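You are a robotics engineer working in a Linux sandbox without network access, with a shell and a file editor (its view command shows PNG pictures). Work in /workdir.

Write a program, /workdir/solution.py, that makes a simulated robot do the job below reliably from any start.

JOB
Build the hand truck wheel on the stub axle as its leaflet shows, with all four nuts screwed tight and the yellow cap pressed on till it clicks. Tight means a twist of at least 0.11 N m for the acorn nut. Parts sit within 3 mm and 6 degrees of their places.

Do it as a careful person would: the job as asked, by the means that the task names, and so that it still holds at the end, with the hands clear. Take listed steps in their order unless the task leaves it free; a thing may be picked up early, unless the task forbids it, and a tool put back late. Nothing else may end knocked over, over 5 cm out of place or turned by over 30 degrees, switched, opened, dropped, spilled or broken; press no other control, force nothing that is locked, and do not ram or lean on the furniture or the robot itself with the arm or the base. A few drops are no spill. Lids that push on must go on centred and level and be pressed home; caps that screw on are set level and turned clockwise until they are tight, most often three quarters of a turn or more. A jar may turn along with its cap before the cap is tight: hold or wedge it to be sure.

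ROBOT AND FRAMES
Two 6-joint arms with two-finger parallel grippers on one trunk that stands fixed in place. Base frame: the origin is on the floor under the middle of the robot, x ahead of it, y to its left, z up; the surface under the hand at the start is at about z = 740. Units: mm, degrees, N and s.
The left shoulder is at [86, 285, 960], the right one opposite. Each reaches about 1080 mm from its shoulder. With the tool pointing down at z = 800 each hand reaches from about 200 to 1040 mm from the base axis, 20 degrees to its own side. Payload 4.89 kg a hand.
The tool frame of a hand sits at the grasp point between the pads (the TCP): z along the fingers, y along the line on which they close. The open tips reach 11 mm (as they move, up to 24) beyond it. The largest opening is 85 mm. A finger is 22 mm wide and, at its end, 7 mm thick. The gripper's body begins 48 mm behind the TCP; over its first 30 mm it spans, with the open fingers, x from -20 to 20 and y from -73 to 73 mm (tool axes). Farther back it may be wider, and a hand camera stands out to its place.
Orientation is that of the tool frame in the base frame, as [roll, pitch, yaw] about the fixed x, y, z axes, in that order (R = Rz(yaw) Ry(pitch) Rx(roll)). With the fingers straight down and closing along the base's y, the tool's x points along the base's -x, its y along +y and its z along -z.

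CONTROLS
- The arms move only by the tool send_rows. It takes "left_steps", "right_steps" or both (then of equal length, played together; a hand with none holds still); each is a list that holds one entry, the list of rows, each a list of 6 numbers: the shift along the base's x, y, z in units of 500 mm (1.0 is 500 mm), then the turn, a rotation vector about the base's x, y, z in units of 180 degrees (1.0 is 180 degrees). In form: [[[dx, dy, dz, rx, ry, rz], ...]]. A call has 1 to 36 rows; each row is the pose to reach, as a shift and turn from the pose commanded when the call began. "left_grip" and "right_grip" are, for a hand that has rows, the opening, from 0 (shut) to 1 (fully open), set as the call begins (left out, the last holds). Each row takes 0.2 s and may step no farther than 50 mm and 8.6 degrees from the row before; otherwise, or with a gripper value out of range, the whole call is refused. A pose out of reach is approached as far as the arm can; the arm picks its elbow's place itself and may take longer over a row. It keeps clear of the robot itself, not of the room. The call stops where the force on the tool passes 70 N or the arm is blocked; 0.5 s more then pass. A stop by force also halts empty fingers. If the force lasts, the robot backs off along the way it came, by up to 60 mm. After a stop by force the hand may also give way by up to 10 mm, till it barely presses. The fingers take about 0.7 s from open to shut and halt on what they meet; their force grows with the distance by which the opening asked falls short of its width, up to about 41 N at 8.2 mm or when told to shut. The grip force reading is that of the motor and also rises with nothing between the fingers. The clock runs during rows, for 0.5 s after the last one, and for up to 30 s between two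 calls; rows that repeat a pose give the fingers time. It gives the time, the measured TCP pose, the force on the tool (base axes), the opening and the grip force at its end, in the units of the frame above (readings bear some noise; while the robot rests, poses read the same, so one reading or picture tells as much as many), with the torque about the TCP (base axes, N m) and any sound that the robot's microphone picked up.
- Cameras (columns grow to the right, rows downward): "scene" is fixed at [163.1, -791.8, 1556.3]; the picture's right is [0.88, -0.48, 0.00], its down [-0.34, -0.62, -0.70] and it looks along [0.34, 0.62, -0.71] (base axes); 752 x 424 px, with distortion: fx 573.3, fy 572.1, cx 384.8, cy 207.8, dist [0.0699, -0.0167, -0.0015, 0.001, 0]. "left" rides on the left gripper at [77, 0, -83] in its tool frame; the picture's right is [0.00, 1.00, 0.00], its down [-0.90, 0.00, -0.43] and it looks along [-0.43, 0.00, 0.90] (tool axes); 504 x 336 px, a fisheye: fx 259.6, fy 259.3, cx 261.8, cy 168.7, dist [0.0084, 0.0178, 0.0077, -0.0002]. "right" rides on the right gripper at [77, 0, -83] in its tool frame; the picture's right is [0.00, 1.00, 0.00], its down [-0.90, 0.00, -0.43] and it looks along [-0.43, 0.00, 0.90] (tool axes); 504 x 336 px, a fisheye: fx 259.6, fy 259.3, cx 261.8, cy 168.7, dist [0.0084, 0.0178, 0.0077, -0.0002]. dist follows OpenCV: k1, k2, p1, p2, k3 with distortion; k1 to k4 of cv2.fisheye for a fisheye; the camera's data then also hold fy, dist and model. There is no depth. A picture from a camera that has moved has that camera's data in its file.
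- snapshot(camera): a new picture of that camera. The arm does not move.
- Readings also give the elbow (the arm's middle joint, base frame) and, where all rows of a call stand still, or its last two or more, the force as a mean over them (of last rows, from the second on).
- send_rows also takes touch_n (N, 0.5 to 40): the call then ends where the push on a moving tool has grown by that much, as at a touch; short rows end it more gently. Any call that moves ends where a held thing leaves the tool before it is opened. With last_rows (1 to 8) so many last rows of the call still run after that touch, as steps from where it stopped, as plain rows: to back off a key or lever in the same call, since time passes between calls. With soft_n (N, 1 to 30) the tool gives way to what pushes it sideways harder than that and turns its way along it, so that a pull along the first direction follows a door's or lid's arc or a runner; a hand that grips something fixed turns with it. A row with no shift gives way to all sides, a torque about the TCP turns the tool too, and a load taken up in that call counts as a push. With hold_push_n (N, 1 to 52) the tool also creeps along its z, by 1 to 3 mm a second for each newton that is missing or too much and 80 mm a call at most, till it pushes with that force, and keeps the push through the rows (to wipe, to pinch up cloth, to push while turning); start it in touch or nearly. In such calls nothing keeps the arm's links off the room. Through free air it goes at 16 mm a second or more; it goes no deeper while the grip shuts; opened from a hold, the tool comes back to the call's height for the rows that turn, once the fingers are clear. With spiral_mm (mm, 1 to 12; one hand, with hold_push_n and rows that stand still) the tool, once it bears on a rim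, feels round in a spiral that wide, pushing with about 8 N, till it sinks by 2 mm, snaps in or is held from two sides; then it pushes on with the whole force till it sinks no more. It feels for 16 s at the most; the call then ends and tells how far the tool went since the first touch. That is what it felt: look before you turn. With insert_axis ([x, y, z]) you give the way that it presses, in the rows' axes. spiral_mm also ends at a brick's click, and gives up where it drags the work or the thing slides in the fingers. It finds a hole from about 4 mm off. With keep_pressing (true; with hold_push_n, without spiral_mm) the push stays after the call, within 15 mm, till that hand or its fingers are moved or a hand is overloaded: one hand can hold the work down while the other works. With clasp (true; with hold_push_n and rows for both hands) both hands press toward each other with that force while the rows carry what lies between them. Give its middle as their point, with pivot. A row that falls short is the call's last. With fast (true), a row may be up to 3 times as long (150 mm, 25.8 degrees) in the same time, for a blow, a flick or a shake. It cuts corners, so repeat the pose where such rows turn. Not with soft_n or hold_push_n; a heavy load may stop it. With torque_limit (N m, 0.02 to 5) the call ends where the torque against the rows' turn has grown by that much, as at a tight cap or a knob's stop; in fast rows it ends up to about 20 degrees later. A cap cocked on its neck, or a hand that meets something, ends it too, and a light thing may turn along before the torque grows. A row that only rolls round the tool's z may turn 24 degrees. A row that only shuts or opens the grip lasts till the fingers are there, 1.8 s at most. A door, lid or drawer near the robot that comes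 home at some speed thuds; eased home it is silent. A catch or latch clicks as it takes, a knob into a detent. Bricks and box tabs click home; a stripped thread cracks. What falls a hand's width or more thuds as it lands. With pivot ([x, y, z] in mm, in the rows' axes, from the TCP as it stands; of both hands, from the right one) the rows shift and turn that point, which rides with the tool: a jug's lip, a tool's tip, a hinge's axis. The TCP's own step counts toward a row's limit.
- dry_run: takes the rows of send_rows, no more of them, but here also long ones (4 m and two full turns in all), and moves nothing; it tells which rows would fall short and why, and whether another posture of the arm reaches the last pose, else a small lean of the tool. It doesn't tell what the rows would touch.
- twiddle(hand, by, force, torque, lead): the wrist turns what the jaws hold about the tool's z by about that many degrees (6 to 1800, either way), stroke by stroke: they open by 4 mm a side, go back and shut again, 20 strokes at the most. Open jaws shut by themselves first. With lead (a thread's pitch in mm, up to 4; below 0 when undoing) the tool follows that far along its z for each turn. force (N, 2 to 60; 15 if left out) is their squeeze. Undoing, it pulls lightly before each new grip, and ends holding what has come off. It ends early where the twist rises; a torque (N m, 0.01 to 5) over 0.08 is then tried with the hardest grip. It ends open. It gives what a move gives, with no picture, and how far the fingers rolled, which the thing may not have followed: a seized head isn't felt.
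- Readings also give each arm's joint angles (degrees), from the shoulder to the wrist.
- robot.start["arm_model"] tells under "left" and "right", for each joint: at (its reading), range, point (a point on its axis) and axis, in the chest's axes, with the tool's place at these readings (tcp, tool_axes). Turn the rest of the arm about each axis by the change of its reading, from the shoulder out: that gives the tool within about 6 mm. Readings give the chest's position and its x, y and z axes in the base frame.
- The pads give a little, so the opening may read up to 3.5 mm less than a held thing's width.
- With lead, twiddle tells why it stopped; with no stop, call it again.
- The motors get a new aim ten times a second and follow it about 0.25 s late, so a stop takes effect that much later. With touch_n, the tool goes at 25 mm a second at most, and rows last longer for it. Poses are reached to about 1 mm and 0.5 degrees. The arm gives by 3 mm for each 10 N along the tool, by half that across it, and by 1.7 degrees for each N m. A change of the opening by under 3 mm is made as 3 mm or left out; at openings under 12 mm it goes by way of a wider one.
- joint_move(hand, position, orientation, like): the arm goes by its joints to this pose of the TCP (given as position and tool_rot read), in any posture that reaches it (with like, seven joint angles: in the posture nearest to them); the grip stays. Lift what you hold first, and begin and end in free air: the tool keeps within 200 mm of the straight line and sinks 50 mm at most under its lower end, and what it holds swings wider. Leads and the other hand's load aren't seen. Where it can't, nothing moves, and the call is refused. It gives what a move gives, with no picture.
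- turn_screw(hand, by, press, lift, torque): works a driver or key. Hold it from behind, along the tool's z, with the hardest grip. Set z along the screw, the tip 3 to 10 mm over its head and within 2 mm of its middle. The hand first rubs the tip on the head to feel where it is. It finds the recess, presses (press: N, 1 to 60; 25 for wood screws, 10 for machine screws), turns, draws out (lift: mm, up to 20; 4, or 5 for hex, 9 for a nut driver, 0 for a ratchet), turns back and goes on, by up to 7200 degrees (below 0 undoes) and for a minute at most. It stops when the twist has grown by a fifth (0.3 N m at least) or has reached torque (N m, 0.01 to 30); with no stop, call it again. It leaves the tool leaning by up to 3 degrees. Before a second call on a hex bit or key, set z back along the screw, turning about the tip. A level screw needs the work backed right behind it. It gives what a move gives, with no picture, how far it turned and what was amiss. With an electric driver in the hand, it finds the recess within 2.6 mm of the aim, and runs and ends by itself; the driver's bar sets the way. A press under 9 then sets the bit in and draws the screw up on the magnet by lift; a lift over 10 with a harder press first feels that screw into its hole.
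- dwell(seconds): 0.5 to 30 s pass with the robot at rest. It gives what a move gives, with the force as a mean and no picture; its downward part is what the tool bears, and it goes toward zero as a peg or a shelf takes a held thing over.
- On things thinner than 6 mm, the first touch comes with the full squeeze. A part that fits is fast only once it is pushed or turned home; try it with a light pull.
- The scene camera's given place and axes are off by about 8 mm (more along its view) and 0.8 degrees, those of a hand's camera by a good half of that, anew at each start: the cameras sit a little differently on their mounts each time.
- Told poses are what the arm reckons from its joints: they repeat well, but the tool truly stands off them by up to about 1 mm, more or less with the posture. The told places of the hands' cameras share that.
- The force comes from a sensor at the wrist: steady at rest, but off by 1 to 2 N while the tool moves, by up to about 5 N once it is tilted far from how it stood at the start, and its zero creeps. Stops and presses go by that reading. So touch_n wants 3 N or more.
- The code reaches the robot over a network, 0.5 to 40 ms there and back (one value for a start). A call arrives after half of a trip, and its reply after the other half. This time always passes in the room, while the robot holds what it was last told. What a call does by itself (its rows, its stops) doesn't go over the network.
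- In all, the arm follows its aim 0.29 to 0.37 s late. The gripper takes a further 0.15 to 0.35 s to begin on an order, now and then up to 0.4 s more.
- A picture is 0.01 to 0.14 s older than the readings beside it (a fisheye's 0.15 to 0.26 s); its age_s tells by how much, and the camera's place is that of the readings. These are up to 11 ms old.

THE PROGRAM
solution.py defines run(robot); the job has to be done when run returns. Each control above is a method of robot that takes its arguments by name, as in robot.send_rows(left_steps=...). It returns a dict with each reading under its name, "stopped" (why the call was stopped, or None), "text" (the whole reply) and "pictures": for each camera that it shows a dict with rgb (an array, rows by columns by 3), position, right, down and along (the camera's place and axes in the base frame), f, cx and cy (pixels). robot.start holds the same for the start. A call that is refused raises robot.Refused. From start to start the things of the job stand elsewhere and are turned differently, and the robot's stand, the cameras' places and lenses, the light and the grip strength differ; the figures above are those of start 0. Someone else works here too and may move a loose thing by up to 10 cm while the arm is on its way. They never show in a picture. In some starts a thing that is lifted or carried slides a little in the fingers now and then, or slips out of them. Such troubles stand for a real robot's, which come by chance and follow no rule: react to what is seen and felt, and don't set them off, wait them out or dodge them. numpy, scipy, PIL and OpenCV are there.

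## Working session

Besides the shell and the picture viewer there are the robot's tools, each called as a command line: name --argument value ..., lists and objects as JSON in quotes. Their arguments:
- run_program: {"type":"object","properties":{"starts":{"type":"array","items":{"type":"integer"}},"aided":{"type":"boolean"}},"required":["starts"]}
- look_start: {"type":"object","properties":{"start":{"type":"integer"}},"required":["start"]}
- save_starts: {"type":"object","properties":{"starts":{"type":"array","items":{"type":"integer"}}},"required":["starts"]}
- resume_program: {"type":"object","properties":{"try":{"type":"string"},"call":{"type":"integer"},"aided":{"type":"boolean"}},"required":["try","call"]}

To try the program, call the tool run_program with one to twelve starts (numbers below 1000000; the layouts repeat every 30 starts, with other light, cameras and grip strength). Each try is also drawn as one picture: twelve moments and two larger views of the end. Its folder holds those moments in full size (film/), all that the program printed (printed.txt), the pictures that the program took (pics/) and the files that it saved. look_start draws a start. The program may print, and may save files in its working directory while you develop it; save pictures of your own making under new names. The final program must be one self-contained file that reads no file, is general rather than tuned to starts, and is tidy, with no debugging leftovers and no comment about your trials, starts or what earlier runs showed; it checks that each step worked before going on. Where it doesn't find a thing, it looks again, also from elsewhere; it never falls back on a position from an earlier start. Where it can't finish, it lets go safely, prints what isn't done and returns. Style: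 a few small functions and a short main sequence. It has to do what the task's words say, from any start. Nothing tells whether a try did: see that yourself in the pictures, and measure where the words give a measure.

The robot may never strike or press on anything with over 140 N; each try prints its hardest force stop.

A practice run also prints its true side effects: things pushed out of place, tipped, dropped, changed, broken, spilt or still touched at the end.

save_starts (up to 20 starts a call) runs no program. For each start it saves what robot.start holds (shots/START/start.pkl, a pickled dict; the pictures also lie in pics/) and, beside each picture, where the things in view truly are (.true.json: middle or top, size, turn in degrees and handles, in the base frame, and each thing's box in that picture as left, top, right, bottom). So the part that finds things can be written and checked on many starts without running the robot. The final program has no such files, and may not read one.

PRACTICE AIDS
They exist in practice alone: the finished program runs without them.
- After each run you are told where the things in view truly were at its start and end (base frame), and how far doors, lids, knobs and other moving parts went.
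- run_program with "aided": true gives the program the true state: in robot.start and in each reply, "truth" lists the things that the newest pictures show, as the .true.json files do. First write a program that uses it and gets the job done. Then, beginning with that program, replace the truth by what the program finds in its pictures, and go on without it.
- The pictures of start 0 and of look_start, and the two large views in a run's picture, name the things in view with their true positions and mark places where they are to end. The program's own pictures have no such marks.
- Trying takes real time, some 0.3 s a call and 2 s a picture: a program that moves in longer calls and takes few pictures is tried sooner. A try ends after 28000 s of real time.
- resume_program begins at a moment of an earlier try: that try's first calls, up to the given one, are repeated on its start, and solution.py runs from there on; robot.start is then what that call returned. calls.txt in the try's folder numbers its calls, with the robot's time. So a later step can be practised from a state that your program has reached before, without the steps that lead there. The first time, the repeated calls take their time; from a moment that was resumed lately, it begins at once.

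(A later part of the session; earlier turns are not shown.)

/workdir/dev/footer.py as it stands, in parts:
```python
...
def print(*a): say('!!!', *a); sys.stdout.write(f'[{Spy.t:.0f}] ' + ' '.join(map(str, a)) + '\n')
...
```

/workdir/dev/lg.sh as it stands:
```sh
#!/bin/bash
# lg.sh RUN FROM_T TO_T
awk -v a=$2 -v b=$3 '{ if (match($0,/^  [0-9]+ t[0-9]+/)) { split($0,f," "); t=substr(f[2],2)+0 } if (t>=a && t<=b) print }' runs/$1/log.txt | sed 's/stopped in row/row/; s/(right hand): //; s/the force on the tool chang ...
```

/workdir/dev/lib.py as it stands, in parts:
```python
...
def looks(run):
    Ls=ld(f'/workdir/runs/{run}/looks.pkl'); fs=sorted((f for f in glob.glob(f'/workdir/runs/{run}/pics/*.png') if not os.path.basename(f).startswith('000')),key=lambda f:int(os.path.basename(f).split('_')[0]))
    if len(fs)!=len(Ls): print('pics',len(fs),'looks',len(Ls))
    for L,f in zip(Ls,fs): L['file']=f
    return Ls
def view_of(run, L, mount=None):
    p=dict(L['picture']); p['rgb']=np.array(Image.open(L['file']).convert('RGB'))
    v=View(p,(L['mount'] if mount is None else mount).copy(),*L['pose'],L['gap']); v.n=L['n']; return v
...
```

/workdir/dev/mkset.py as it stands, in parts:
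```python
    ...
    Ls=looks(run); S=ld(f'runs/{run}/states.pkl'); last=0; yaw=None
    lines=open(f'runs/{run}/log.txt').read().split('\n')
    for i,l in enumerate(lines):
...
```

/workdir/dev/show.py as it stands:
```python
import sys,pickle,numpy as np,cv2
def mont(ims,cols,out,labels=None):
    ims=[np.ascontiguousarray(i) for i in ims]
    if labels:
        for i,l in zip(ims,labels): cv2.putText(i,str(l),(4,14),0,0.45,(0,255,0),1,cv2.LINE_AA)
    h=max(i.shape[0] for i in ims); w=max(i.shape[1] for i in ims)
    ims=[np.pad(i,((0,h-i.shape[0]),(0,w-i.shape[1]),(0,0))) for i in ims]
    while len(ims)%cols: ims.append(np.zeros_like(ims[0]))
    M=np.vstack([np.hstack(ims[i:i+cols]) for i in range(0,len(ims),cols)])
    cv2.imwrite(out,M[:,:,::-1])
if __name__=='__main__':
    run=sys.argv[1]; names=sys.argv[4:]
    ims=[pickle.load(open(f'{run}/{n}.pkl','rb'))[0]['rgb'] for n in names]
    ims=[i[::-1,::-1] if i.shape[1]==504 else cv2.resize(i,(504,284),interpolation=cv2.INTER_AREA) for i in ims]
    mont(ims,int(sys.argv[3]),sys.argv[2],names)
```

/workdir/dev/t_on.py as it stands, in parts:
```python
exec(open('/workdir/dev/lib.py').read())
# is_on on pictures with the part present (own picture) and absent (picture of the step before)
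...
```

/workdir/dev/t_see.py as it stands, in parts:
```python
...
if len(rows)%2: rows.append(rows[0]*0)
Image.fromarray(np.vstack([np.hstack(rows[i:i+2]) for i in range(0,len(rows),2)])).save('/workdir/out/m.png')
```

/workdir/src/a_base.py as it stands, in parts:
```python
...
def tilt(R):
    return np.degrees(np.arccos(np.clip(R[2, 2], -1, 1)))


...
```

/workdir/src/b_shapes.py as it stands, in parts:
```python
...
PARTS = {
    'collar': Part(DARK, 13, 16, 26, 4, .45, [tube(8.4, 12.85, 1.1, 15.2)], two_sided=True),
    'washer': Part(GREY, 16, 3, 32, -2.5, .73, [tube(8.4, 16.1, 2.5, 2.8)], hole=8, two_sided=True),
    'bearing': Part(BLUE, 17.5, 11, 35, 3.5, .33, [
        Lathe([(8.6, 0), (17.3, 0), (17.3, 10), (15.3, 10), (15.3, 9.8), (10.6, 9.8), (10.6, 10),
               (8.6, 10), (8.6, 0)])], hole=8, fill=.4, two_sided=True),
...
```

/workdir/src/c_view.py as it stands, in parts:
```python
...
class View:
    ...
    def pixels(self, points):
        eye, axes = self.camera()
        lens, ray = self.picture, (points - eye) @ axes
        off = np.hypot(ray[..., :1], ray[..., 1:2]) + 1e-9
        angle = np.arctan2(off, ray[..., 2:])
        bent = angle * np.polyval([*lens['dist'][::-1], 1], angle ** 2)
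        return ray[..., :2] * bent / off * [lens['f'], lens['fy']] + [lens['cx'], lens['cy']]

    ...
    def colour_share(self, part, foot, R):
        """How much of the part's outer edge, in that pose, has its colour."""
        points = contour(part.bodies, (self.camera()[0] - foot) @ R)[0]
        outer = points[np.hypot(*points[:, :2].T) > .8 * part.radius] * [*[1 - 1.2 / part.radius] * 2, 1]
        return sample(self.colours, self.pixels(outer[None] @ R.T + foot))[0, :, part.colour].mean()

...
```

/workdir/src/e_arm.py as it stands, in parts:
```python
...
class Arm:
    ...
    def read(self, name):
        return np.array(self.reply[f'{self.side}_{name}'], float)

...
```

```bash
cd /workdir; cat out/grip1.txt; cat dev/t_on.py; cat dev/lib.py; python3 - <<'EOF'
import sys; sys.path.insert(0,'/workdir/dev')
from lib import *
import re
rows=[]
for run in sorted(glob.glob('runs/02[56]_start*')):
    r=run[5:]
    for m in re.finditer(r'FIT is_on #(\d+) .* sleeve c\[([^\]]*)\].* err \[([^\]]*)\]',open(run+'/log.txt').read()):
        n=int(m[1]); c=np.array(m[2].split(),float); e=np.array(m[3].split(),float)
        if sum(x[0]==r for x in rows)>=2: continue
        L=[L for L in looks(r) if L['n']==n][0]; v=view_of(r,L); p=v.pixels(c+12*Z); k=130/70; A=np.array([[k,0,65-k*p[0]],[0,k,65-k*p[1]]])
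        im=np.hstack([cv2.warpAffine(v.picture['rgb'],A,(130,130),flags=cv2.INTER_CUBIC),cv2.warpAffine(np.uint8(255*v.colours[...,[0,2,1]]),A,(130,130))])
        cv2.putText(im,f"{r[1:3]}_{r[9:]} {'ON' if np.linalg.norm(e)<4 else 'off'} {v.colour_share(PARTS['sleeve'],c-12*Z,np.eye(3)):.2f}",(2,12),0,.45,(255,255,0),1); rows.append((r,im))
ims=[x[1] for x in rows]
while len(ims)%6: ims.append(ims[0]*0)
Image.fromarray(np.vstack([np.hstack(ims[i:i+6]) for i in range(0,len(ims),6)])).save('out/m.png')
EOF
```

```text
Traceback (most recent call last):
  File "/workdir/dev/t_grip.py", line 24, in <module>
    key=(c['run'],*np.round(loose(c,22)[0]['centre']/6))
                            ~~~~~~~~~~~~~~~~~~~~~~~~^~
TypeError: unsupported operand type(s) for /: 'list' and 'int'

real	0m0.885s
user	0m1.025s
sys	0m0.051s
exec(open('/workdir/dev/lib.py').read())
# is_on on pictures with the part present (own picture) and absent (picture of the step before)
for run in sys.argv[1:]:
    Ls=[L for L in looks(run) if 'is_seated' in L['who'] or 'is_on' in L['who']]
    S=ld(f'/workdir/runs/{run}/states.pkl'); out=[]
    for i,st in enumerate(STEPS):
        after=[s for n,s in sorted(S.items()) if s['done']==i+1]; before=[s for n,s in sorted(S.items()) if s['done']==i]
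        res=[]
        for ss in (after,before):
            if not ss: res.append('-'); continue
            s=ss[0]; c=[L for L in Ls if L['n']==s['n']]
            if not c: res.append('-'); continue
            v=view_of(run,c[0]); tb=Table(s['axle']); tb.wheel,tb.wheel_yaw=s['wheel'],s['wheel_yaw']; part=PARTS[st.kind]; site=tb.site(st)
            foot,R,ln,sh=fit([v],part.bodies,site,turn(Z,tb.wheel_yaw),errors((.7,.7,2+st.drive/3),(1.5,1.5,4*part.studs)))
            rr={'collar':11,'washer':12.5,'bearing':13,'hub':45,'sleeve':10,'tire':76,'rim':56,'nut':3,'cap':6}[st.kind]
            P=foot+np.array([[(x,y,part.height-1) for x,y in arc(0,0,rr,rr,range(0,360,15))]])
            col=v.colour_share(part,foot,R)
            res.append(f'{col:.2f}')
        if st.kind!='nut' or i==9: out.append(f'{st.kind} {res[0]}|{res[1]}')
    print(run,'; '.join(out))
import glob,pickle,sys,time,re,os
for _f in sorted(glob.glob('/workdir/src/[a-y]_*.py')): exec(compile(open(_f).read(),_f,'exec'))
sys.path.insert(0,'/workdir/dev')
from show import mont
np.set_printoptions(suppress=True,precision=2,linewidth=200)
def ld(f): return pickle.load(open(f,'rb'))
def overlay(v,bodies,foot,R,size=300,half=None):
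    eye,_=v.camera(); P,_=contour(bodies,(eye-foot)@R); q=v.pixels(P@R.T+foot)
    c=(q.min(0)+q.max(0))/2; h=half or np.abs(q-c).max()*1.3; k=size/2/h
    A=np.array([[k,0,size/2-k*c[0]],[0,k,size/2-k*c[1]]])
    im=cv2.warpAffine(v.picture['rgb'],A,(size,size),flags=cv2.INTER_CUBIC)
    for w in q: cv2.circle(im,tuple(int(round(a)) for a in A@[*w,1]),1 if size>250 else 0,(0,255,0),-1)
    return im[::-1,::-1]
CAL=ld('/workdir/out/cal.pkl')
KIND={'collar':'collar','washer':'washer','bearing':'bearing','hub':'hub','sleeve':'sleeve','tire':'tire','plate':'rim','nut':'nut','cap':'cap'}
def truth_pose(t):
    k=KIND[t['name'].split()[-1]]; c=np.array(t['centre'],float)
    if t['tilt']<10: R=turn(Z,t['yaw'])
    elif k=='nut': R=turn(Z,t['yaw']+90)@turn(Y,-90)
    else: R=turn(Y,-t['tilt'])
    return c-R[:,2]*t['size'][2]/2,R
def pairs(kinds=None):
    for f in sorted(glob.glob('/workdir/runs/013_start*/*_a.pkl')):
        run='runs/'+f.split('/')[-2]; tag=f.split('/')[-1][:-6]; k=KIND[re.sub(r'\d','',tag)]
        if kinds and k not in kinds: continue
        m=CAL[run,'left' if k=='nut' else 'right'].copy()
        (pa,ra),(pb,rb)=ld(f),ld(f[:-5]+'b.pkl')
        c=np.array(pb['position'])+150*np.array(pb['along'])
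        ts=[t for t in rb['truth'] if KIND.get(t['name'].split()[-1])==k]
        t=min(ts,key=lambda t:np.linalg.norm(t['centre']-c))
        yield run,tag,k,[V(pa,m),V(pb,m)],t

CAMAX=Rotation.from_matrix(np.array([[0,1,0],[-.9,0,-.43],[-.43,0,.9]]).T).as_matrix()
def toolpose(p):
    A=np.column_stack([p[a] for a in ('right','down','along')]); R=Rotation.from_matrix(A@CAMAX.T).as_matrix()
    return np.array(p['position'])-R@[77,0,-83],R
def V(p,m,gap=85): return View(p,m,*toolpose(p),gap)
SHAPES={k:p.bodies for k,p in PARTS.items()}; SHAPES['stand']=STAND
from PIL import Image
def looks(run):
    Ls=ld(f'/workdir/runs/{run}/looks.pkl'); fs=sorted((f for f in glob.glob(f'/workdir/runs/{run}/pics/*.png') if not os.path.basename(f).startswith('000')),key=lambda f:int(os.path.basename(f).split('_')[0]))
    if len(fs)!=len(Ls): print('pics',len(fs),'looks',len(Ls))
    for L,f in zip(Ls,fs): L['file']=f
    return Ls
def view_of(run, L, mount=None):
    p=dict(L['picture']); p['rgb']=np.array(Image.open(L['file']).convert('RGB'))
    v=View(p,(L['mount'] if mount is None else mount).copy(),*L['pose'],L['gap']); v.n=L['n']; return v
def mounts(run): 
    s=ld(f'/workdir/runs/{run}/states.pkl'); s=s[min(s)]; return dict(right=s['arms'][0][0],left=s['arms'][1][0]),s
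```

View /workdir/out/m.png

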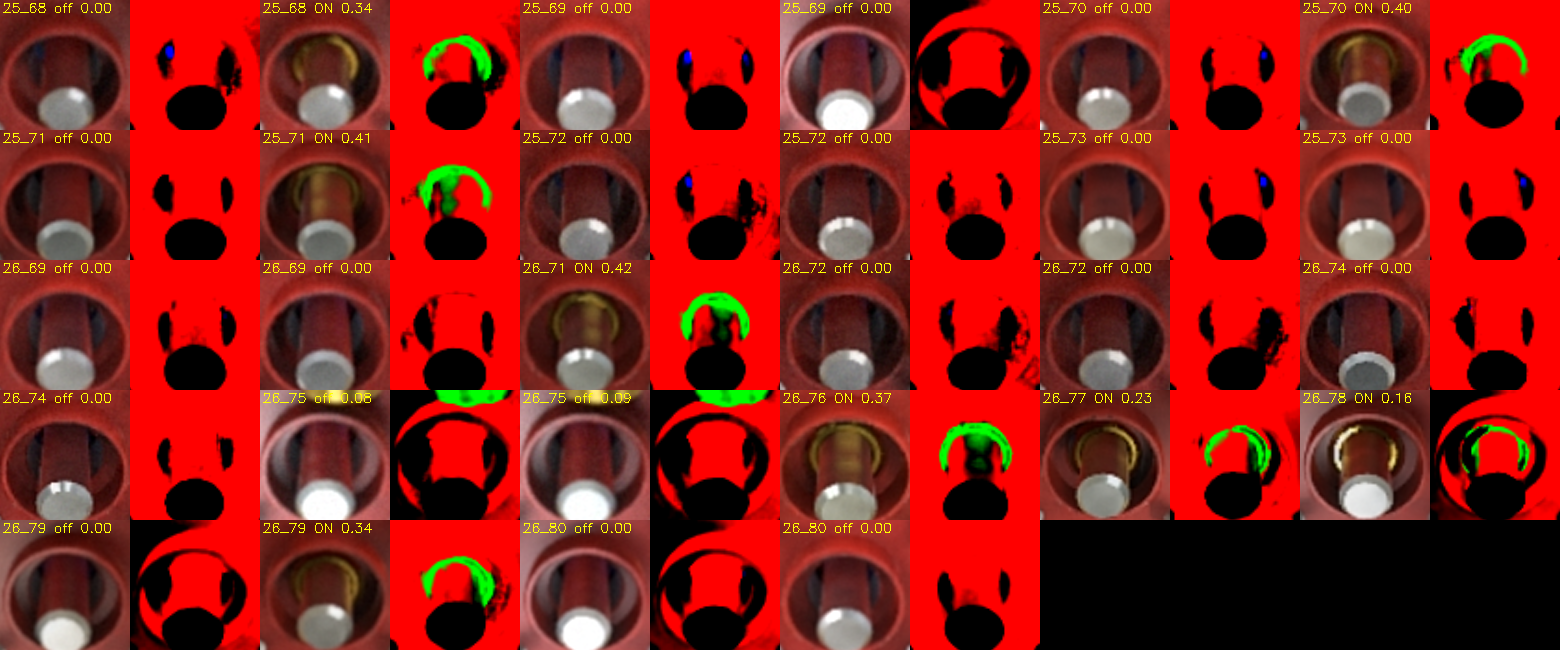

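```bash
cd /workdir; sed -i "s|np.round(loose(c,22)\[0\]\['centre'\]/6)|np.round(np.array(loose(c,22)[0]['centre'])/6)|" dev/t_grip.py; grep -n "DROP nut \[" runs/026_start80/log.txt; dev/lg.sh 026_start80 1100 1600 150 | grep  "EXAMINE\|!!!\|TAKE\|====" | cut -c1-100 | head -70; python3 - <<'EOF'
import sys; sys.path.insert(0,'/workdir/dev')
from lib import *
for L in looks('026_start80'):
    if 'look_for_lost' in L['who'] and L['n']>700: print(L['n'],L['side'],L['pose'][0],round(180-tilt(L['pose'][1])),np.round(L['picture']['position']))
EOF
```

```text
306:DROP nut [ 19.01  50.4  113.05] [([134.0, 290.0, 7.0], 90), ([14.0, 430.0, 7.0], 90), ([40.0, -199.0, 12.0], 0), ([15.0, 81.0, 12.0], 180)]
359:DROP nut [ 26.9   25.63 113.4 ] [([33.0, 38.0, 85.0], 98), ([14.0, 430.0, 7.0], 90), ([40.0, -199.0, 12.0], 0), ([15.0, 81.0, 12.0], 180)]
473:DROP nut [ 25.23  27.41 113.08] [([5.0, 58.0, 89.0], 0), ([14.0, 430.0, 7.0], 90), ([40.0, -199.0, 12.0], 0), ([15.0, 81.0, 12.0], 180)]
494:DROP nut [  8.72  51.83 113.58] [([5.0, 57.0, 89.0], 0), ([14.0, 430.0, 7.0], 90), ([40.0, -199.0, 12.0], 0), ([15.0, 81.0, 12.0], 180)]
==== mount (Step(kind='nut', seat=69.5, entry=85, ledge=0.0, drive=7.5, stud=3),) call 803 t1155 nut
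EXAMINE nut [ 822.21 -231.51  751.  ] 0.41 for nut
EXAMINE nut [ 885.07 -274.5   751.  ] 0.27 for nut
!!! no nut found
EXAMINE nut [629.07 -21.5  849.5 ] 0.46 for nut
EXAMINE nut [665.07  18.5  837.5 ] 0.37 for nut
EXAMINE nut [715.07   0.5  825.5 ] 0.35 for nut
EXAMINE washer [ 834.07 -232.5   751.  ] 0.90 for nut
EXAMINE nut [ 884.07 -274.5   751.  ] 0.38 for nut
!!! no nut found
EXAMINE nut [ 601.9  -103.53  825.5 ] 0.51 for nut
EXAMINE nut [583.9  -83.53 837.5 ] 0.56 for nut
EXAMINE nut [709.9   42.47 801.5 ] 0.50 for nut
EXAMINE washer [ 833.07 -228.5   751.  ] 0.76 for nut
EXAMINE nut [ 885.07 -272.5   751.  ] 0.28 for nut
EXAMINE cap [ 873.07 -370.5   751.  ] 1.00 for nut
EXAMINE collar [639.    35.42 751.  ] 0.48 for nut
EXAMINE collar [741.9    4.47 751.  ] 0.66 for nut
!!! no nut found
EXAMINE nut [654.   -42.29 843.5 ] 0.49 for nut
TAKE nut [658.48 -59.28 824.27] aside=False
!!! the fingers missed the nut
EXAMINE nut [656.   -24.29 837.5 ] 0.48 for nut
TAKE nut [669.97 -47.79 847.05] aside=False
!!! the fingers missed the nut
EXAMINE nut [610.   -40.29 837.5 ] 0.39 for nut
EXAMINE nut [658.48 -59.28 824.27] 0.00 for nut
TAKE nut [655.65 -55.38 824.35] aside=False
!!! the fingers missed the nut
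EXAMINE nut [669.97 -47.79 847.05] 0.00 for nut
TAKE nut [665.43 -50.8  846.21] aside=False
!!! the fingers missed the nut
EXAMINE washer [ 837.   -221.29  751.  ] 0.87 for nut
EXAMINE nut [ 909.   -309.29  751.  ] 0.37 for nut
EXAMINE nut [ 887.   -229.29  751.  ] 0.22 for nut
EXAMINE nut [ 887.   -121.29  751.  ] 0.20 for nut
EXAMINE collar [731.   -99.29 751.  ] 0.57 for nut
EXAMINE washer [ 736.39 -108.36  838.31] 1.00 for nut
EXAMINE cap [ 871.   -369.29  751.  ] 0.99 for nut
EXAMINE nut [ 883.   -273.29  751.  ] 0.41 for nut
!!! no nut found
EXAMINE nut [628.29 -10.36 837.5 ] 0.37 for nut
EXAMINE nut [665.43 -50.8  846.21] 0.00 for nut
EXAMINE nut [ 642.29 -134.36  831.5 ] 0.35 for nut
849 right [750.3 -50.2 898.2] 0 [674. -51. 981.]
851 right [750.3 -50.3 898.3] 0 [ 750. -128.  981.]
912 right [535.1  75.8 863.1] 40 [456. 155. 877.]
914 right [535.   75.7 863. ] 40 [443.  58. 927.]
990 right [ 670.8 -231.9  863.5] 40 [ 670. -345.  878.]
992 right [ 670.8 -231.8  863.7] 40 [ 593. -286.  927.]
1152 right [ 525.2 -123.2  863.4] 40 [ 413. -124.  878.]
1154 right [ 524.8 -123.2  862.7] 40 [ 472. -201.  926.]
1231 right [746.7 -27.1 898.2] 0 [747.  49. 981.]
1233 right [746.7 -27.  898.6] 0 [669. -28. 982.]
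1304 right [538.  -11.8 888.8] 20 [437. -13. 941.]
1306 right [538.  -11.9 888.7] 20 [510.  64. 967.]
1421 right [519.6 -16.9 863. ] 40 [440.  61. 877.]
1423 right [519.6 -16.9 863. ] 40 [427. -35. 926.]
1678 right [ 600.4 -201.5  863.5] 40 [ 600. -314.  878.]
1680 right [ 600.1 -201.2  863.4] 40 [ 523. -255.  927.]
1851 right [ 512.4 -126.5  862.6] 40 [ 433. -206.  877.]
1853 right [ 512.6 -126.5  862.7] 40 [ 420. -110.  926.]
```

```bash
cd /workdir; dev/lg.sh 026_start78 1515 1625 200 | grep -v "look_at.spin\|travel\|WHEEL\|FIT match\|is_on" | grep -v "MEASURE.* nut " | head -40; echo; dev/lg.sh 026_start69 1395 1500 200 | grep -v "look_at.spin\|travel\|WHEEL\|FIT match\|is_on" | grep -v "MEASURE.* nut " | head -40
```

```text
DROP washer [  0.13   0.09 115.17] [([34.0, -50.0, 80.0], 7)]
!!! DROP washer
  981 t1520 r recover.grip 1 {'grip': 42} p[ 665.  -150.5  876.2] F[ 1.1 -0.4  0.4] Tz0.0 gap44.0 q[12, 30, 92, 122, 90, -66]   
EXAMINE washer [ 698.17 -199.35  819.5 ] 0.91 for washer
 MEASURE #995 merit 84.7 clarity 2.78 washer c[ 699.53 -199.83  820.47] tilt 7.5 yaw -177.0 dir -46 | err [0.53 0.17 0.47] true tilt 7 yaw -76.0
 MEASURE #995 merit 18.3 clarity 1.29 washer c[ 688.96 -198.31  842.92] tilt 64.5 yaw -168.6 dir 8 | err [-10.04   1.69  22.92] true tilt 7 yaw -76.0
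TAKE washer [ 699.53 -199.83  820.47] aside=False
  998 t1540 r take.lower 7 {'touch_n': 6} p[ 701.9 -200.   845.9] F[0.8 0.2 0.3] Tz0.01 gap51.1 q[10, 34, 92, 130, 96, 37]   
  999 t1541 r take.grip 1 {'grip': 0} p[ 701.9 -200.   845.9] F[0.7 0.3 0.1] Tz0.01 gap0.0 q[10, 34, 92, 130, 96, 37]   
  1000 t1543 r take.grip 1 {'grip': 51} p[ 702.3 -200.   845.1] F[ 0.6 -0.5  0.3] Tz0.02 gap51.6 q[10, 34, 92, 131, 96, 37]   
!!! the fingers missed the washer
EXAMINE washer [ 678.17 -149.35  855.5 ] 0.22 for washer
 MEASURE #1010 merit 3.9 clarity 0.63 washer c[ 678.99 -147.58  853.09] tilt 65.0 yaw -44.9 dir 130 | err [-20.01  52.42  32.09] true tilt 7 yaw -76.0
EXAMINE nut [ 669.03 -160.19  824.26] 1.00 for washer
 MEASURE #1015 merit 7.0 clarity 0.83 washer c[ 667.58 -160.41  831.34] tilt 66.2 yaw -43.8 dir 132 | err [-31.42  39.59  10.34] true tilt 7 yaw -76.0
EXAMINE washer [ 699.53 -199.83  820.47] 0.00 for washer
 MEASURE #1020 merit 82.8 clarity 2.75 washer c[ 699.13 -200.08  821.61] tilt 8.1 yaw 119.9 dir -59 | err [ 0.13 -0.08  0.61] true tilt 7 yaw -76.0
 MEASURE #1020 merit 17.2 clarity 1.25 washer c[ 688.63 -198.46  844.49] tilt 64.0 yaw -167.3 dir 9 | err [-10.37   1.54  23.49] true tilt 7 yaw -76.0
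TAKE washer [ 699.13 -200.08  821.61] aside=False
  1023 t1571 r take.lower 7 {'touch_n': 6} p[ 700.1 -202.3  846. ] F[ 0.9 -0.2  0.6] Tz0.02 gap51.1 q[10, 34, 92, 129, 97, -111]   
  1024 t1573 r take.grip 1 {'grip': 0} p[ 700.1 -202.3  846. ] F[ 0.8 -0.4  0.4] Tz0.01 gap0.0 q[10, 34, 92, 129, 97, -111]   
  1025 t1575 r take.grip 1 {'grip': 51} p[ 700.2 -202.4  845.3] F[ 0.7 -0.3  0.4] Tz0.0 gap50.8 q[10, 34, 92, 129, 97, -111]   
!!! the fingers missed the washer
EXAMINE nut [ 659.02 -160.01  830.45] 1.00 for washer
 MEASURE #1035 merit 13.3 clarity 1.17 washer c[ 670.01 -161.77  847.67] tilt 100.5 yaw -61.6 dir -33 | err [-27.99  38.23  26.67] true tilt 7 yaw -75.0
 MEASURE #1035 merit 8.2 clarity 0.85 washer c[ 650.36 -162.82  853.21] tilt 55.7 yaw -112.6 dir 67 | err [-47.64  37.18  32.21] true tilt 7 yaw -75.0
 MEASURE #1035 merit 18.8 clarity 1.23 washer c[ 662.   -153.75  828.43] tilt 0.0 yaw -0.1 dir -180 | err [-36.    46.25   7.43] true tilt 7 yaw -75.0
EXAMINE washer [ 699.13 -200.08  821.61] 0.00 for washer
 MEASURE #1040 merit 82.4 clarity 2.75 washer c[ 698.33 -200.41  821.52] tilt 7.4 yaw -62.4 dir -55 | err [ 0.33 -0.41  0.52] true tilt 7 yaw -75.0
 MEASURE #1040 merit 9.6 clarity 0.98 washer c[ 686.17 -218.81  842.32] tilt 70.4 yaw 96.7 dir -80 | err [-11.83 -18.81  21.32] true tilt 7 yaw -75.0
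TAKE washer [ 698.33 -200.41  821.52] aside=False
  1043 t1596 r take.lower 7 {'touch_n': 6} p[ 700.1 -201.8  845.5] F[0.5 0.  0.6] Tz0.01 gap50.8 q[10, 34, 92, 129, 97, -123]   
  1044 t1598 r take.grip 1 {'grip': 0} p[ 700.1 -201.8  845.7] F[0.9 0.1 1.5] Tz-0.02 gap0.0 q[10, 34, 92, 129, 97, -123]   
  1045 t1599 r take.grip 1 {'grip': 51} p[ 700.1 -201.8  845.2] F[0.9 0.  0.8] Tz-0.01 gap50.8 q[10, 34, 92, 129, 97, -123]   
!!! the fingers missed the washer
EXAMINE washer [ 698.33 -200.41  821.52] 0.00 for washer
 MEASURE #1055 merit 88.8 clarity 2.84 washer c[ 697.26 -201.32  820.99] tilt 6.6 yaw -175.8 dir -49 | err [ 0.26 -0.32 -0.01] true tilt 7 yaw -74.0
 MEASURE #1055 merit 16.5 clarity 1.21 washer c[ 688.19 -200.17  840.41] tilt 14.0 yaw 11.6 dir -161 | err [-8.81  0.83 19.41] true tilt 7 yaw -74.0
TAKE washer [ 697.37 -201.45  821.  ] aside=False
  1058 t1616 r take.lower 7 {'touch_n': 6} p[ 693.4 -198.2  844.2] F[ 1.1 -0.2  0.5] Tz0.02 gap50.8 q[8, 34, 91, 125, 90, -132]   

DROP washer [ 33.03 -48.4  115.37] [([66.0, -90.0, 1.0], 0)]
!!! DROP washer
  902 t1399 r recover.grip 1 {'grip': 42} p[ 748.1 -148.6  876.2] F[ 0.2  0.2 -0.2] Tz-0.01 gap43.5 q[11, 40, 75, 115, 90, -76]   
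EXAMINE washer [676.78 -69.84 855.5 ] 0.21 for washer
 MEASURE #916 merit 3.6 clarity 0.62 washer c[671.85 -75.73 856.04] tilt 88.4 yaw 85.7 dir -48 | err [-109.15  114.27  115.04] true tilt 0 yaw -95.0
EXAMINE washer [674.78 -51.84 837.5 ] 0.26 for washer
 MEASURE #921 merit 4.3 clarity 0.69 washer c[678.02 -53.31 832.4 ] tilt 85.4 yaw 140.1 dir -58
EXAMINE washer [ 758.78 -159.84  819.5 ] 0.23 for washer
EXAMINE washer [ 780.78 -191.84  751.  ] 0.89 for washer
 MEASURE #931 merit 16.7 clarity 1.21 washer c[ 780.69 -190.76  740.96] tilt 0.0 yaw 0.0 dir -180 | err [-0.31 -0.76 -0.04] true tilt 0 yaw -95.0
 MEASURE #931 merit 5.6 clarity 0.76 washer c[ 758.44 -190.59  795.96] tilt 96.1 yaw -12.4 dir -66 | err [-22.56  -0.59  54.96] true tilt 0 yaw -95.0
 FIT recognise #931 moved [-0.08 -0.1   0.  ] turned [0. 0. 0.] len 436 sharp 1.32 washer c[ 780.61 -190.86  741.5 ] tilt 0.0 yaw 0.0 dir -180 | err [-0.39 -0.86  0.5 ] true tilt 0 yaw -95.0
TAKE washer [ 780.61 -190.86  741.5 ] aside=False
  934 t1439 r take.lower 7 {'touch_n': 6} p[ 789.  -204.7  765.2] F[-1.5  1.1 -0.2] Tz-0.09 gap51.2 q[-2, 56, 64, 103, 65, -126]   
  935 t1441 r take.grip 1 {'grip': 0} p[ 789.4 -205.3  766.2] F[-1.4  1.1  2.1] Tz-0.08 gap0.0 q[-2, 56, 64, 103, 65, -126]   
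  936 t1443 r take.grip 1 {'grip': 51} p[ 788.9 -205.3  765.4] F[-1.4  0.4 -0.2] Tz-0.13 gap51.5 q[-2, 56, 65, 103, 65, -126]   
!!! the fingers missed the washer
EXAMINE washer [ 780.61 -190.86  741.5 ] 0.00 for washer
 MEASURE #945 merit 17.8 clarity 1.24 washer c[ 776.11 -186.72  741.14] tilt 0.0 yaw 0.0 dir -180 | err [ 0.11 -0.72  0.14] true tilt 0 yaw -93.0
 MEASURE #945 merit 8.6 clarity 0.93 washer c[ 773.77 -189.6   755.04] tilt 51.5 yaw -119.8 dir 60 | err [-2.23 -3.6  14.04] true tilt 0 yaw -93.0
 FIT recognise #945 moved [-0.02 -0.09  0.  ] turned [0. 0. 0.] len 455 sharp 1.42 washer c[ 776.09 -186.81  741.5 ] tilt 0.0 yaw 0.0 dir -180 | err [ 0.09 -0.81  0.5 ] true tilt 0 yaw -93.0
TAKE washer [ 776.09 -186.81  741.5 ] aside=False
  948 t1461 r take.lower 16 {'touch_n': 6} p[ 784.5 -201.3  765.8] F[-1.4  0.5  0.2] Tz-0.08 gap51.2 q[-2, 55, 66, 104, 65, -125]   
  949 t1462 r take.grip 1 {'grip': 0} p[ 785.  -201.5  766.5] F[-0.6  1.   3. ] Tz-0.05 gap0.0 q[-2, 55, 65, 104, 65, -125]   
  950 t1464 r take.grip 1 {'grip': 51} p[ 784.3 -201.   765.2] F[-1.8  1.6  0.1] Tz-0.06 gap51.2 q[-2, 55, 66, 104, 65, -125]   
!!! the fingers missed the washer
EXAMINE washer [ 776.09 -186.81  741.5 ] 0.00 for washer
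 MEASURE #960 merit 12.2 clarity 1.03 washer c[ 771.28 -183.02  741.35] tilt 0.0 yaw -0.0 dir -180 | err [0.28 0.98 0.35] true tilt 0 yaw -96.0
 MEASURE #960 merit 5.4 clarity 0.72 washer c[ 767.32 -187.15  758.31] tilt 9.8 yaw 117.1 dir -83 | err [-3.68 -3.15 17.31] true tilt 0 yaw -96.0
 FIT recognise #960 moved [-0.01 -0.02  0.  ] turned [ 0.  0. -0.] len 454 sharp 1.28 washer c[ 771.28 -183.05  741.5 ] tilt 0.0 yaw -0.0 dir -180 | err [0.28 0.95 0.5 ] true tilt 0 yaw -96.0
TAKE washer [ 771.28 -183.05  741.5 ] aside=False
  963 t1484 r take.lower 16 {'touch_n': 6} p[ 779.7 -196.9  765.5] F[-1.3  1.3  0. ] Tz-0.05 gap51.2 q[-1, 54, 67, 105, 65, -125]   
  964 t1485 r take.grip 1 {'grip': 0} p[ 780.7 -198.2  768.4] F[ 0.1 -0.7  5. ] Tz-0.11 gap0.0 q[-1, 54, 67, 104, 64, -125]   
  965 t1488 r take.grip 1 {'grip': 51} p[ 780.7 -198.3  768.5] F[-2.2  1.1 -0.9] Tz-0.12 gap50.9 q[-1, 54, 66, 104, 65, -125]   
!!! the fingers missed the washer
EXAMINE washer [ 771.28 -183.05  741.5 ] 0.00 for washer
 MEASURE #975 merit 10.1 clarity 1.00 washer c[ 768.7  -184.21  742.92] tilt 12.7 yaw 61.6 dir -114 | err [-0.3  -0.21  1.92] true tilt 0 yaw -94.0
 MEASURE #975 merit 4.3 clarity 0.70 washer c[ 759.49 -185.57  769.41] tilt 80.9 yaw 60.5 dir -68 | err [-9.51 -1.57 28.41] true tilt 0 yaw -94.0
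 FIT recognise #975 moved [-0.06 -0.43  0.  ] turned [ 0.   -0.    0.08] len 454 sharp 1.29 washer c[ 768.64 -184.65  744.99] tilt 12.7 yaw 61.6 dir -114 | err [-0.36 -0.65  3.99] true tilt 0 yaw -94.
TAKE washer [ 768.64 -184.65  744.99] aside=False
```

```bash
cd /workdir; dev/lg.sh 026_start79 1140 1350 175 | grep -v "look_at.spin\|travel\|WHEEL\|FIT match\|tighten.spin\|screw_down.spin\|screw_down 1" | grep -v "MEASURE.* washer " | head -60; dev/lg.sh 026_start71 955 1200 175 | grep "EXAMINE\|TAKE\|!!!" | head
```

```text
  786 t1140 r take.lower 7 {'touch_n': 6} p[507.5  49.3 766.8] F[-0.5  1.1  1.2] Tz0.01 gap31.7 q[34, 38, 98, 137, 90, -26]   
  787 t1141 r take.grip 1 {'grip': 0} p[507.5  49.3 766.7] F[-0.5  1.2  1.1] Tz0.02 gap12.7 q[34, 38, 98, 137, 90, -26]   
DROP nut [-21.93  30.86 113.2 ] [([-31.0, -22.0, 81.0], 0), ([-16.0, 39.0, 80.0], 136), ([-127.0, 495.0, 7.0], 90), ([30.0, 22.0, 81.0], 0)]
!!! DROP nut
  793 t1148 r recover.grip 1 {'grip': 23} p[ 544.4 -119.4  880.3] F[-0.4  1.3  0.8] Tz-0.03 gap22.3 q[18, 20, 108, 128, 90, -63]   
 FIT is_on #796 moved [ 0.5   0.17 12.64] turned [-0.93  0.71  0.01] len 225 sharp 1.15 nut c[ 543.96 -119.81  833.64] tilt 1.2 yaw -7.9 dir -127 | err [-6.04 -8.81 13.64] tru
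  799 t1154 r grip_on_site.lower 7 {'touch_n': 6} p[ 544.  -119.5  856.5] F[-0.3  1.5  1.9] Tz0.0 gap24.7 q[18, 22, 109, 130, 90, 26] row 5 TOUCH   
  800 t1155 r grip_on_site.grip 1 {'grip': 25} p[ 543.1 -120.4  856.7] F[-0.4  1.   1.4] Tz0.0 gap24.7 q[18, 22, 109, 130, 90, 26]   
EXAMINE nut [ 547.28 -106.52  831.5 ] 0.67 for nut
 MEASURE #811 merit 26.0 clarity 1.60 nut c[ 545.89 -107.56  815.56] tilt 180.0 yaw 144.0 dir 180 | err [-5.11  4.44 -4.44] true tilt 133 yaw 55.0
 MEASURE #811 merit 20.7 clarity 1.42 nut c[ 545.61 -109.22  827.47] tilt 94.6 yaw 156.4 dir -122 | err [-5.39  2.78  7.47] true tilt 133 yaw 55.0
TAKE nut [ 545.89 -107.56  815.56] aside=False
!!! there is no way to grip the nut
 FIT is_on #814 moved [ 0.41  1.42 -4.94] turned [-1.88 -0.79  0.  ] len 183 sharp 1.12 nut c[ 544.1  -118.3   816.05] tilt 2.0 yaw -8.6 dir -67 | err [-6.9  -6.3  -3.95] true
  817 t1176 r grip_on_site.lower 7 {'touch_n': 6} p[ 544.2 -119.7  855.9] F[-0.8  1.8  2.2] Tz0.0 gap25.7 q[18, 22, 109, 131, 90, 26] row 5 TOUCH   
  818 t1177 r grip_on_site.grip 1 {'grip': 25} p[ 544.2 -119.8  856.1] F[-0.6  1.3  1.8] Tz0.01 gap25.7 q[18, 22, 109, 131, 90, 27]   
EXAMINE nut [ 521.28 -202.52  837.5 ] 0.35 for nut
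EXAMINE nut [ 545.89 -107.56  815.56] 0.00 for nut
 MEASURE #829 merit 18.6 clarity 1.32 nut c[ 547.78 -113.3   817.88] tilt 0.0 yaw 33.0 dir -180 | err [-3.22 -1.3  -1.12] true tilt 130 yaw 56.0
EXAMINE nut [438.21 345.62 751.  ] 0.97 for nut
 MEASURE #834 merit 23.5 clarity 1.54 nut c[439.94 344.83 748.72] tilt 93.9 yaw 85.1 dir 111 | err [ 0.94 -0.17  1.72] true tilt 90 yaw 21.0
 FIT recognise #834 moved [-0.02 -0.07  0.  ] turned [-0.    0.   -0.54] len 423 sharp 1.47 nut c[439.83 344.7  747.5 ] tilt 90.0 yaw 20.7 dir 111 | err [ 0.83 -0.3   0.5 ] tr
TAKE nut [439.83 344.7  747.5 ] aside=False
  837 t1202 r take.lower 8 {'touch_n': 6} p[443.9 334.5 766.1] F[-0.7  1.6  2.8] Tz0.06 gap31.7 q[48, 56, 69, 138, 68, -61]   
  838 t1204 r take.grip 1 {'grip': 0} p[444.2 334.3 766.9] F[0.1 0.9 5. ] Tz0.07 gap12.7 q[48, 56, 70, 138, 68, -61]   
  841 t1212 r let_go.lower 5 {'touch_n': 4} p[398.3 289.9 763.2] F[0.4 1.  1. ] Tz0.17 gap12.7 q[39, 64, 59, 86, 32, 48] row 5 TOUCH   
  842 t1214 r let_go.grip 1 {'grip': 27} p[398.3 289.9 763.2] F[0.5 1.  0. ] Tz0.18 gap27.1 q[39, 64, 59, 86, 32, 48]   
 FIT is_on #846 moved [ 0.12  0.57 -5.79] turned [-0.37  0.64  0.  ] len 185 sharp 1.10 nut c[ 544.81 -119.08  815.21] tilt 0.7 yaw -9.7 dir -150 | err [-6.19 -7.08 -3.79] tru
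  849 t1225 r grip_on_site.lower 7 {'touch_n': 6} p[ 544.2 -118.9  855.1] F[-0.9  2.5  3.1] Tz0.03 gap25.2 q[18, 22, 109, 131, 90, 28] row 6 TOUCH   
  850 t1226 r grip_on_site.grip 1 {'grip': 25} p[ 544.2 -118.9  855.2] F[-0.9  2.5  3.3] Tz0.03 gap25.2 q[18, 22, 109, 131, 90, 28]   
EXAMINE nut [ 517.28 -212.52  825.5 ] 0.40 for nut
EXAMINE nut [381.43 299.53 752.06] 1.00 for nut
 MEASURE #861 merit 14.1 clarity 1.14 nut c[381.96 299.31 753.01] tilt 0.0 yaw 24.1 dir -180 | err [ 0.96 -0.69  1.01] true tilt 0 yaw -119.0
 FIT recognise #861 moved [ 0.51 -0.19  0.  ] turned [0.   0.   2.23] len 378 sharp 1.22 nut c[382.47 299.12 751.5 ] tilt 0.0 yaw 26.4 dir -180 | err [ 1.47 -0.88 -0.5 ] true 
TAKE nut [382.47 299.12 751.5 ] aside=False
  864 t1247 r take.lower 7 {'touch_n': 6} p[382.1 299.  767. ] F[-0.8  1.3  0.8] Tz0.01 gap32.4 q[56, 54, 68, 121, 90, 90]   
  865 t1248 r take.grip 1 {'grip': 0} p[382.1 299.  767. ] F[-0.4  1.7  0.8] Tz0.02 gap13.2 q[56, 54, 68, 121, 90, 90]   
 FIT aim #868 moved [ 0.23 -0.07  0.46] turned [ 1.3  -0.03 -0.  ] len 0 sharp 0 nut c[ 544.54 -120.16  864.76] tilt 1.2 yaw -99.7 dir 85 | err [ 0.54 -1.16 -0.24] true tilt 0
  869 t1254 r aim 1  p[ 544.4 -119.5  879.4] F[-0.9  1.6  0.7] Tz0.02 gap13.2 q[19, 20, 107, 127, 91, 117]   
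  870 t1256 r sink.lower 14 {'touch_n': 7} p[ 544.4 -119.1  857. ] F[-0.6  0.9  2.5] Tz0.01 gap13.2 q[19, 22, 108, 130, 91, 117] row 9 TOUCH   
  871 t1260 r mount.slip_on 1 {'hold_push_n': 10, 'spiral_mm': 4} p[ 544.  -118.2  849.3] F[-0.4  0.8  2.5] Tz0.02 gap13.2 q[19, 23, 109, 131, 91, 117] row 1 it sank and bears
!!! the nut does not go on
  874 t1266 r let_go.lower 5 {'touch_n': 4} p[531.3  50.9 767. ] F[-0.8  1.2  1.5] Tz0.02 gap13.2 q[34, 40, 94, 134, 91, 124] row 5 TOUCH   
  875 t1267 r let_go.grip 1 {'grip': 27} p[531.3  50.9 767. ] F[-0.9  1.4  1.1] Tz0.01 gap27.1 q[34, 40, 94, 134, 91, 124]   
 FIT is_on #879 moved [ 0.91 -0.01 -6.71] turned [ 0.02  0.03 -0.  ] len 183 sharp 1.40 nut c[ 546.72 -118.78  814.29] tilt 0.0 yaw -12.2 dir 152 | err [-12.28  -2.78  -2.71] 
EXAMINE nut [531.6   49.93 752.07] 1.00 for nut
 MEASURE #884 merit 16.2 clarity 1.23 nut c[532.32  50.87 751.42] tilt 0.0 yaw 31.1 dir -180 | err [ 1.32 -0.13 -0.58] true tilt 0 yaw -179.0
 FIT recognise #884 moved [-0.02  0.01  0.  ] turned [0.   0.   0.07] len 377 sharp 1.29 nut c[532.29  50.88 751.5 ] tilt 0.0 yaw 31.1 dir -180 | err [ 1.29 -0.12 -0.5 ] true 
TAKE nut [532.29  50.88 751.5 ] aside=False
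  887 t1283 r take.lower 7 {'touch_n': 6} p[532.5  50.5 767.4] F[-0.5  1.5  1. ] Tz0.0 gap32.4 q[33, 40, 94, 134, 90, 122]   
  888 t1284 r take.grip 1 {'grip': 0} p[532.5  50.5 767.4] F[-0.7  1.1  1. ] Tz0.01 gap12.7 q[33, 40, 94, 134, 90, 122]   
 FIT aim #891 moved [ 0.29 -0.01  0.27] turned [ 1.82 -0.16  0.  ] len 0 sharp 0 nut c[ 545.79 -118.75  864.27] tilt 1.9 yaw -102.2 dir 81 | err [ 0.79 -0.75  0.27] true tilt 
  892 t1289 r aim 1  p[ 545.8 -118.2  880. ] F[-0.9  1.3  1.2] Tz0.0 gap12.7 q[19, 20, 106, 126, 92, 121]   
  893 t1292 r sink.lower 14 {'touch_n': 7} p[ 546.3 -117.5  848.6] F[-1.4  1.2  3.4] Tz0.01 gap12.7 q[19, 23, 108, 130, 92, 121] row 13 TOUCH  
  894 t1309 r mount.slip_on 1 {'hold_push_n': 10, 'spiral_mm': 4} p[ 541.5 -118.5  846.7] F[-1.4  0.2  7.5] Tz-0.02 gap12.7 q[19, 22, 110, 133, 91, 118]   
  895 t1311 r screw_down.grip 1 {'grip': 21} p[ 541.4 -118.6  848.3] F[-1.   1.5  3.2] Tz0.01 gap21.1 q[19, 22, 110, 133, 91, 118]   
  898 t1318 r screw_down.grip 1 {'grip': 0} p[ 545.4 -117.9  845.9] F[-1.3  4.3 10.8] Tz0.03 gap16.3 q[19, 23, 110, 133, 90, -122]   
  899 t1320 r mount.grip 1 {'grip': 22} p[ 545.1 -117.5  848.9] F[-0.7  0.9  1. ] Tz0.01 gap22.3 q[19, 22, 110, 133, 90, -122]   
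!!! the nut is not between the fingers
 FIT is_on #904 moved [0.62 0.82 3.78] turned [-0.21  0.05 -0.01] len 199 sharp 1.48 nut c[ 567.2  -111.04  824.78] tilt 0.2 yaw -45.3 dir -103 | err [-3.8   1.96  3.78] true 
TAKE nut [637.74 -62.9  747.5 ] aside=False
!!! there is no way to grip the nut
EXAMINE nut [588.41  80.72 751.  ] 0.82 for nut
TAKE nut [589.14  80.31 747.5 ] aside=False
EXAMINE nut [555.46  75.56 753.06] 1.00 for nut
TAKE nut [555.98  75.59 751.5 ] aside=False
EXAMINE nut [637.74 -62.9  747.5 ] 0.00 for nut
TAKE nut [637.04 -62.28 747.5 ] aside=False
!!! there is no way to grip the nut
EXAMINE nut [637.04 -62.28 747.5 ] 0.00 for nut
```

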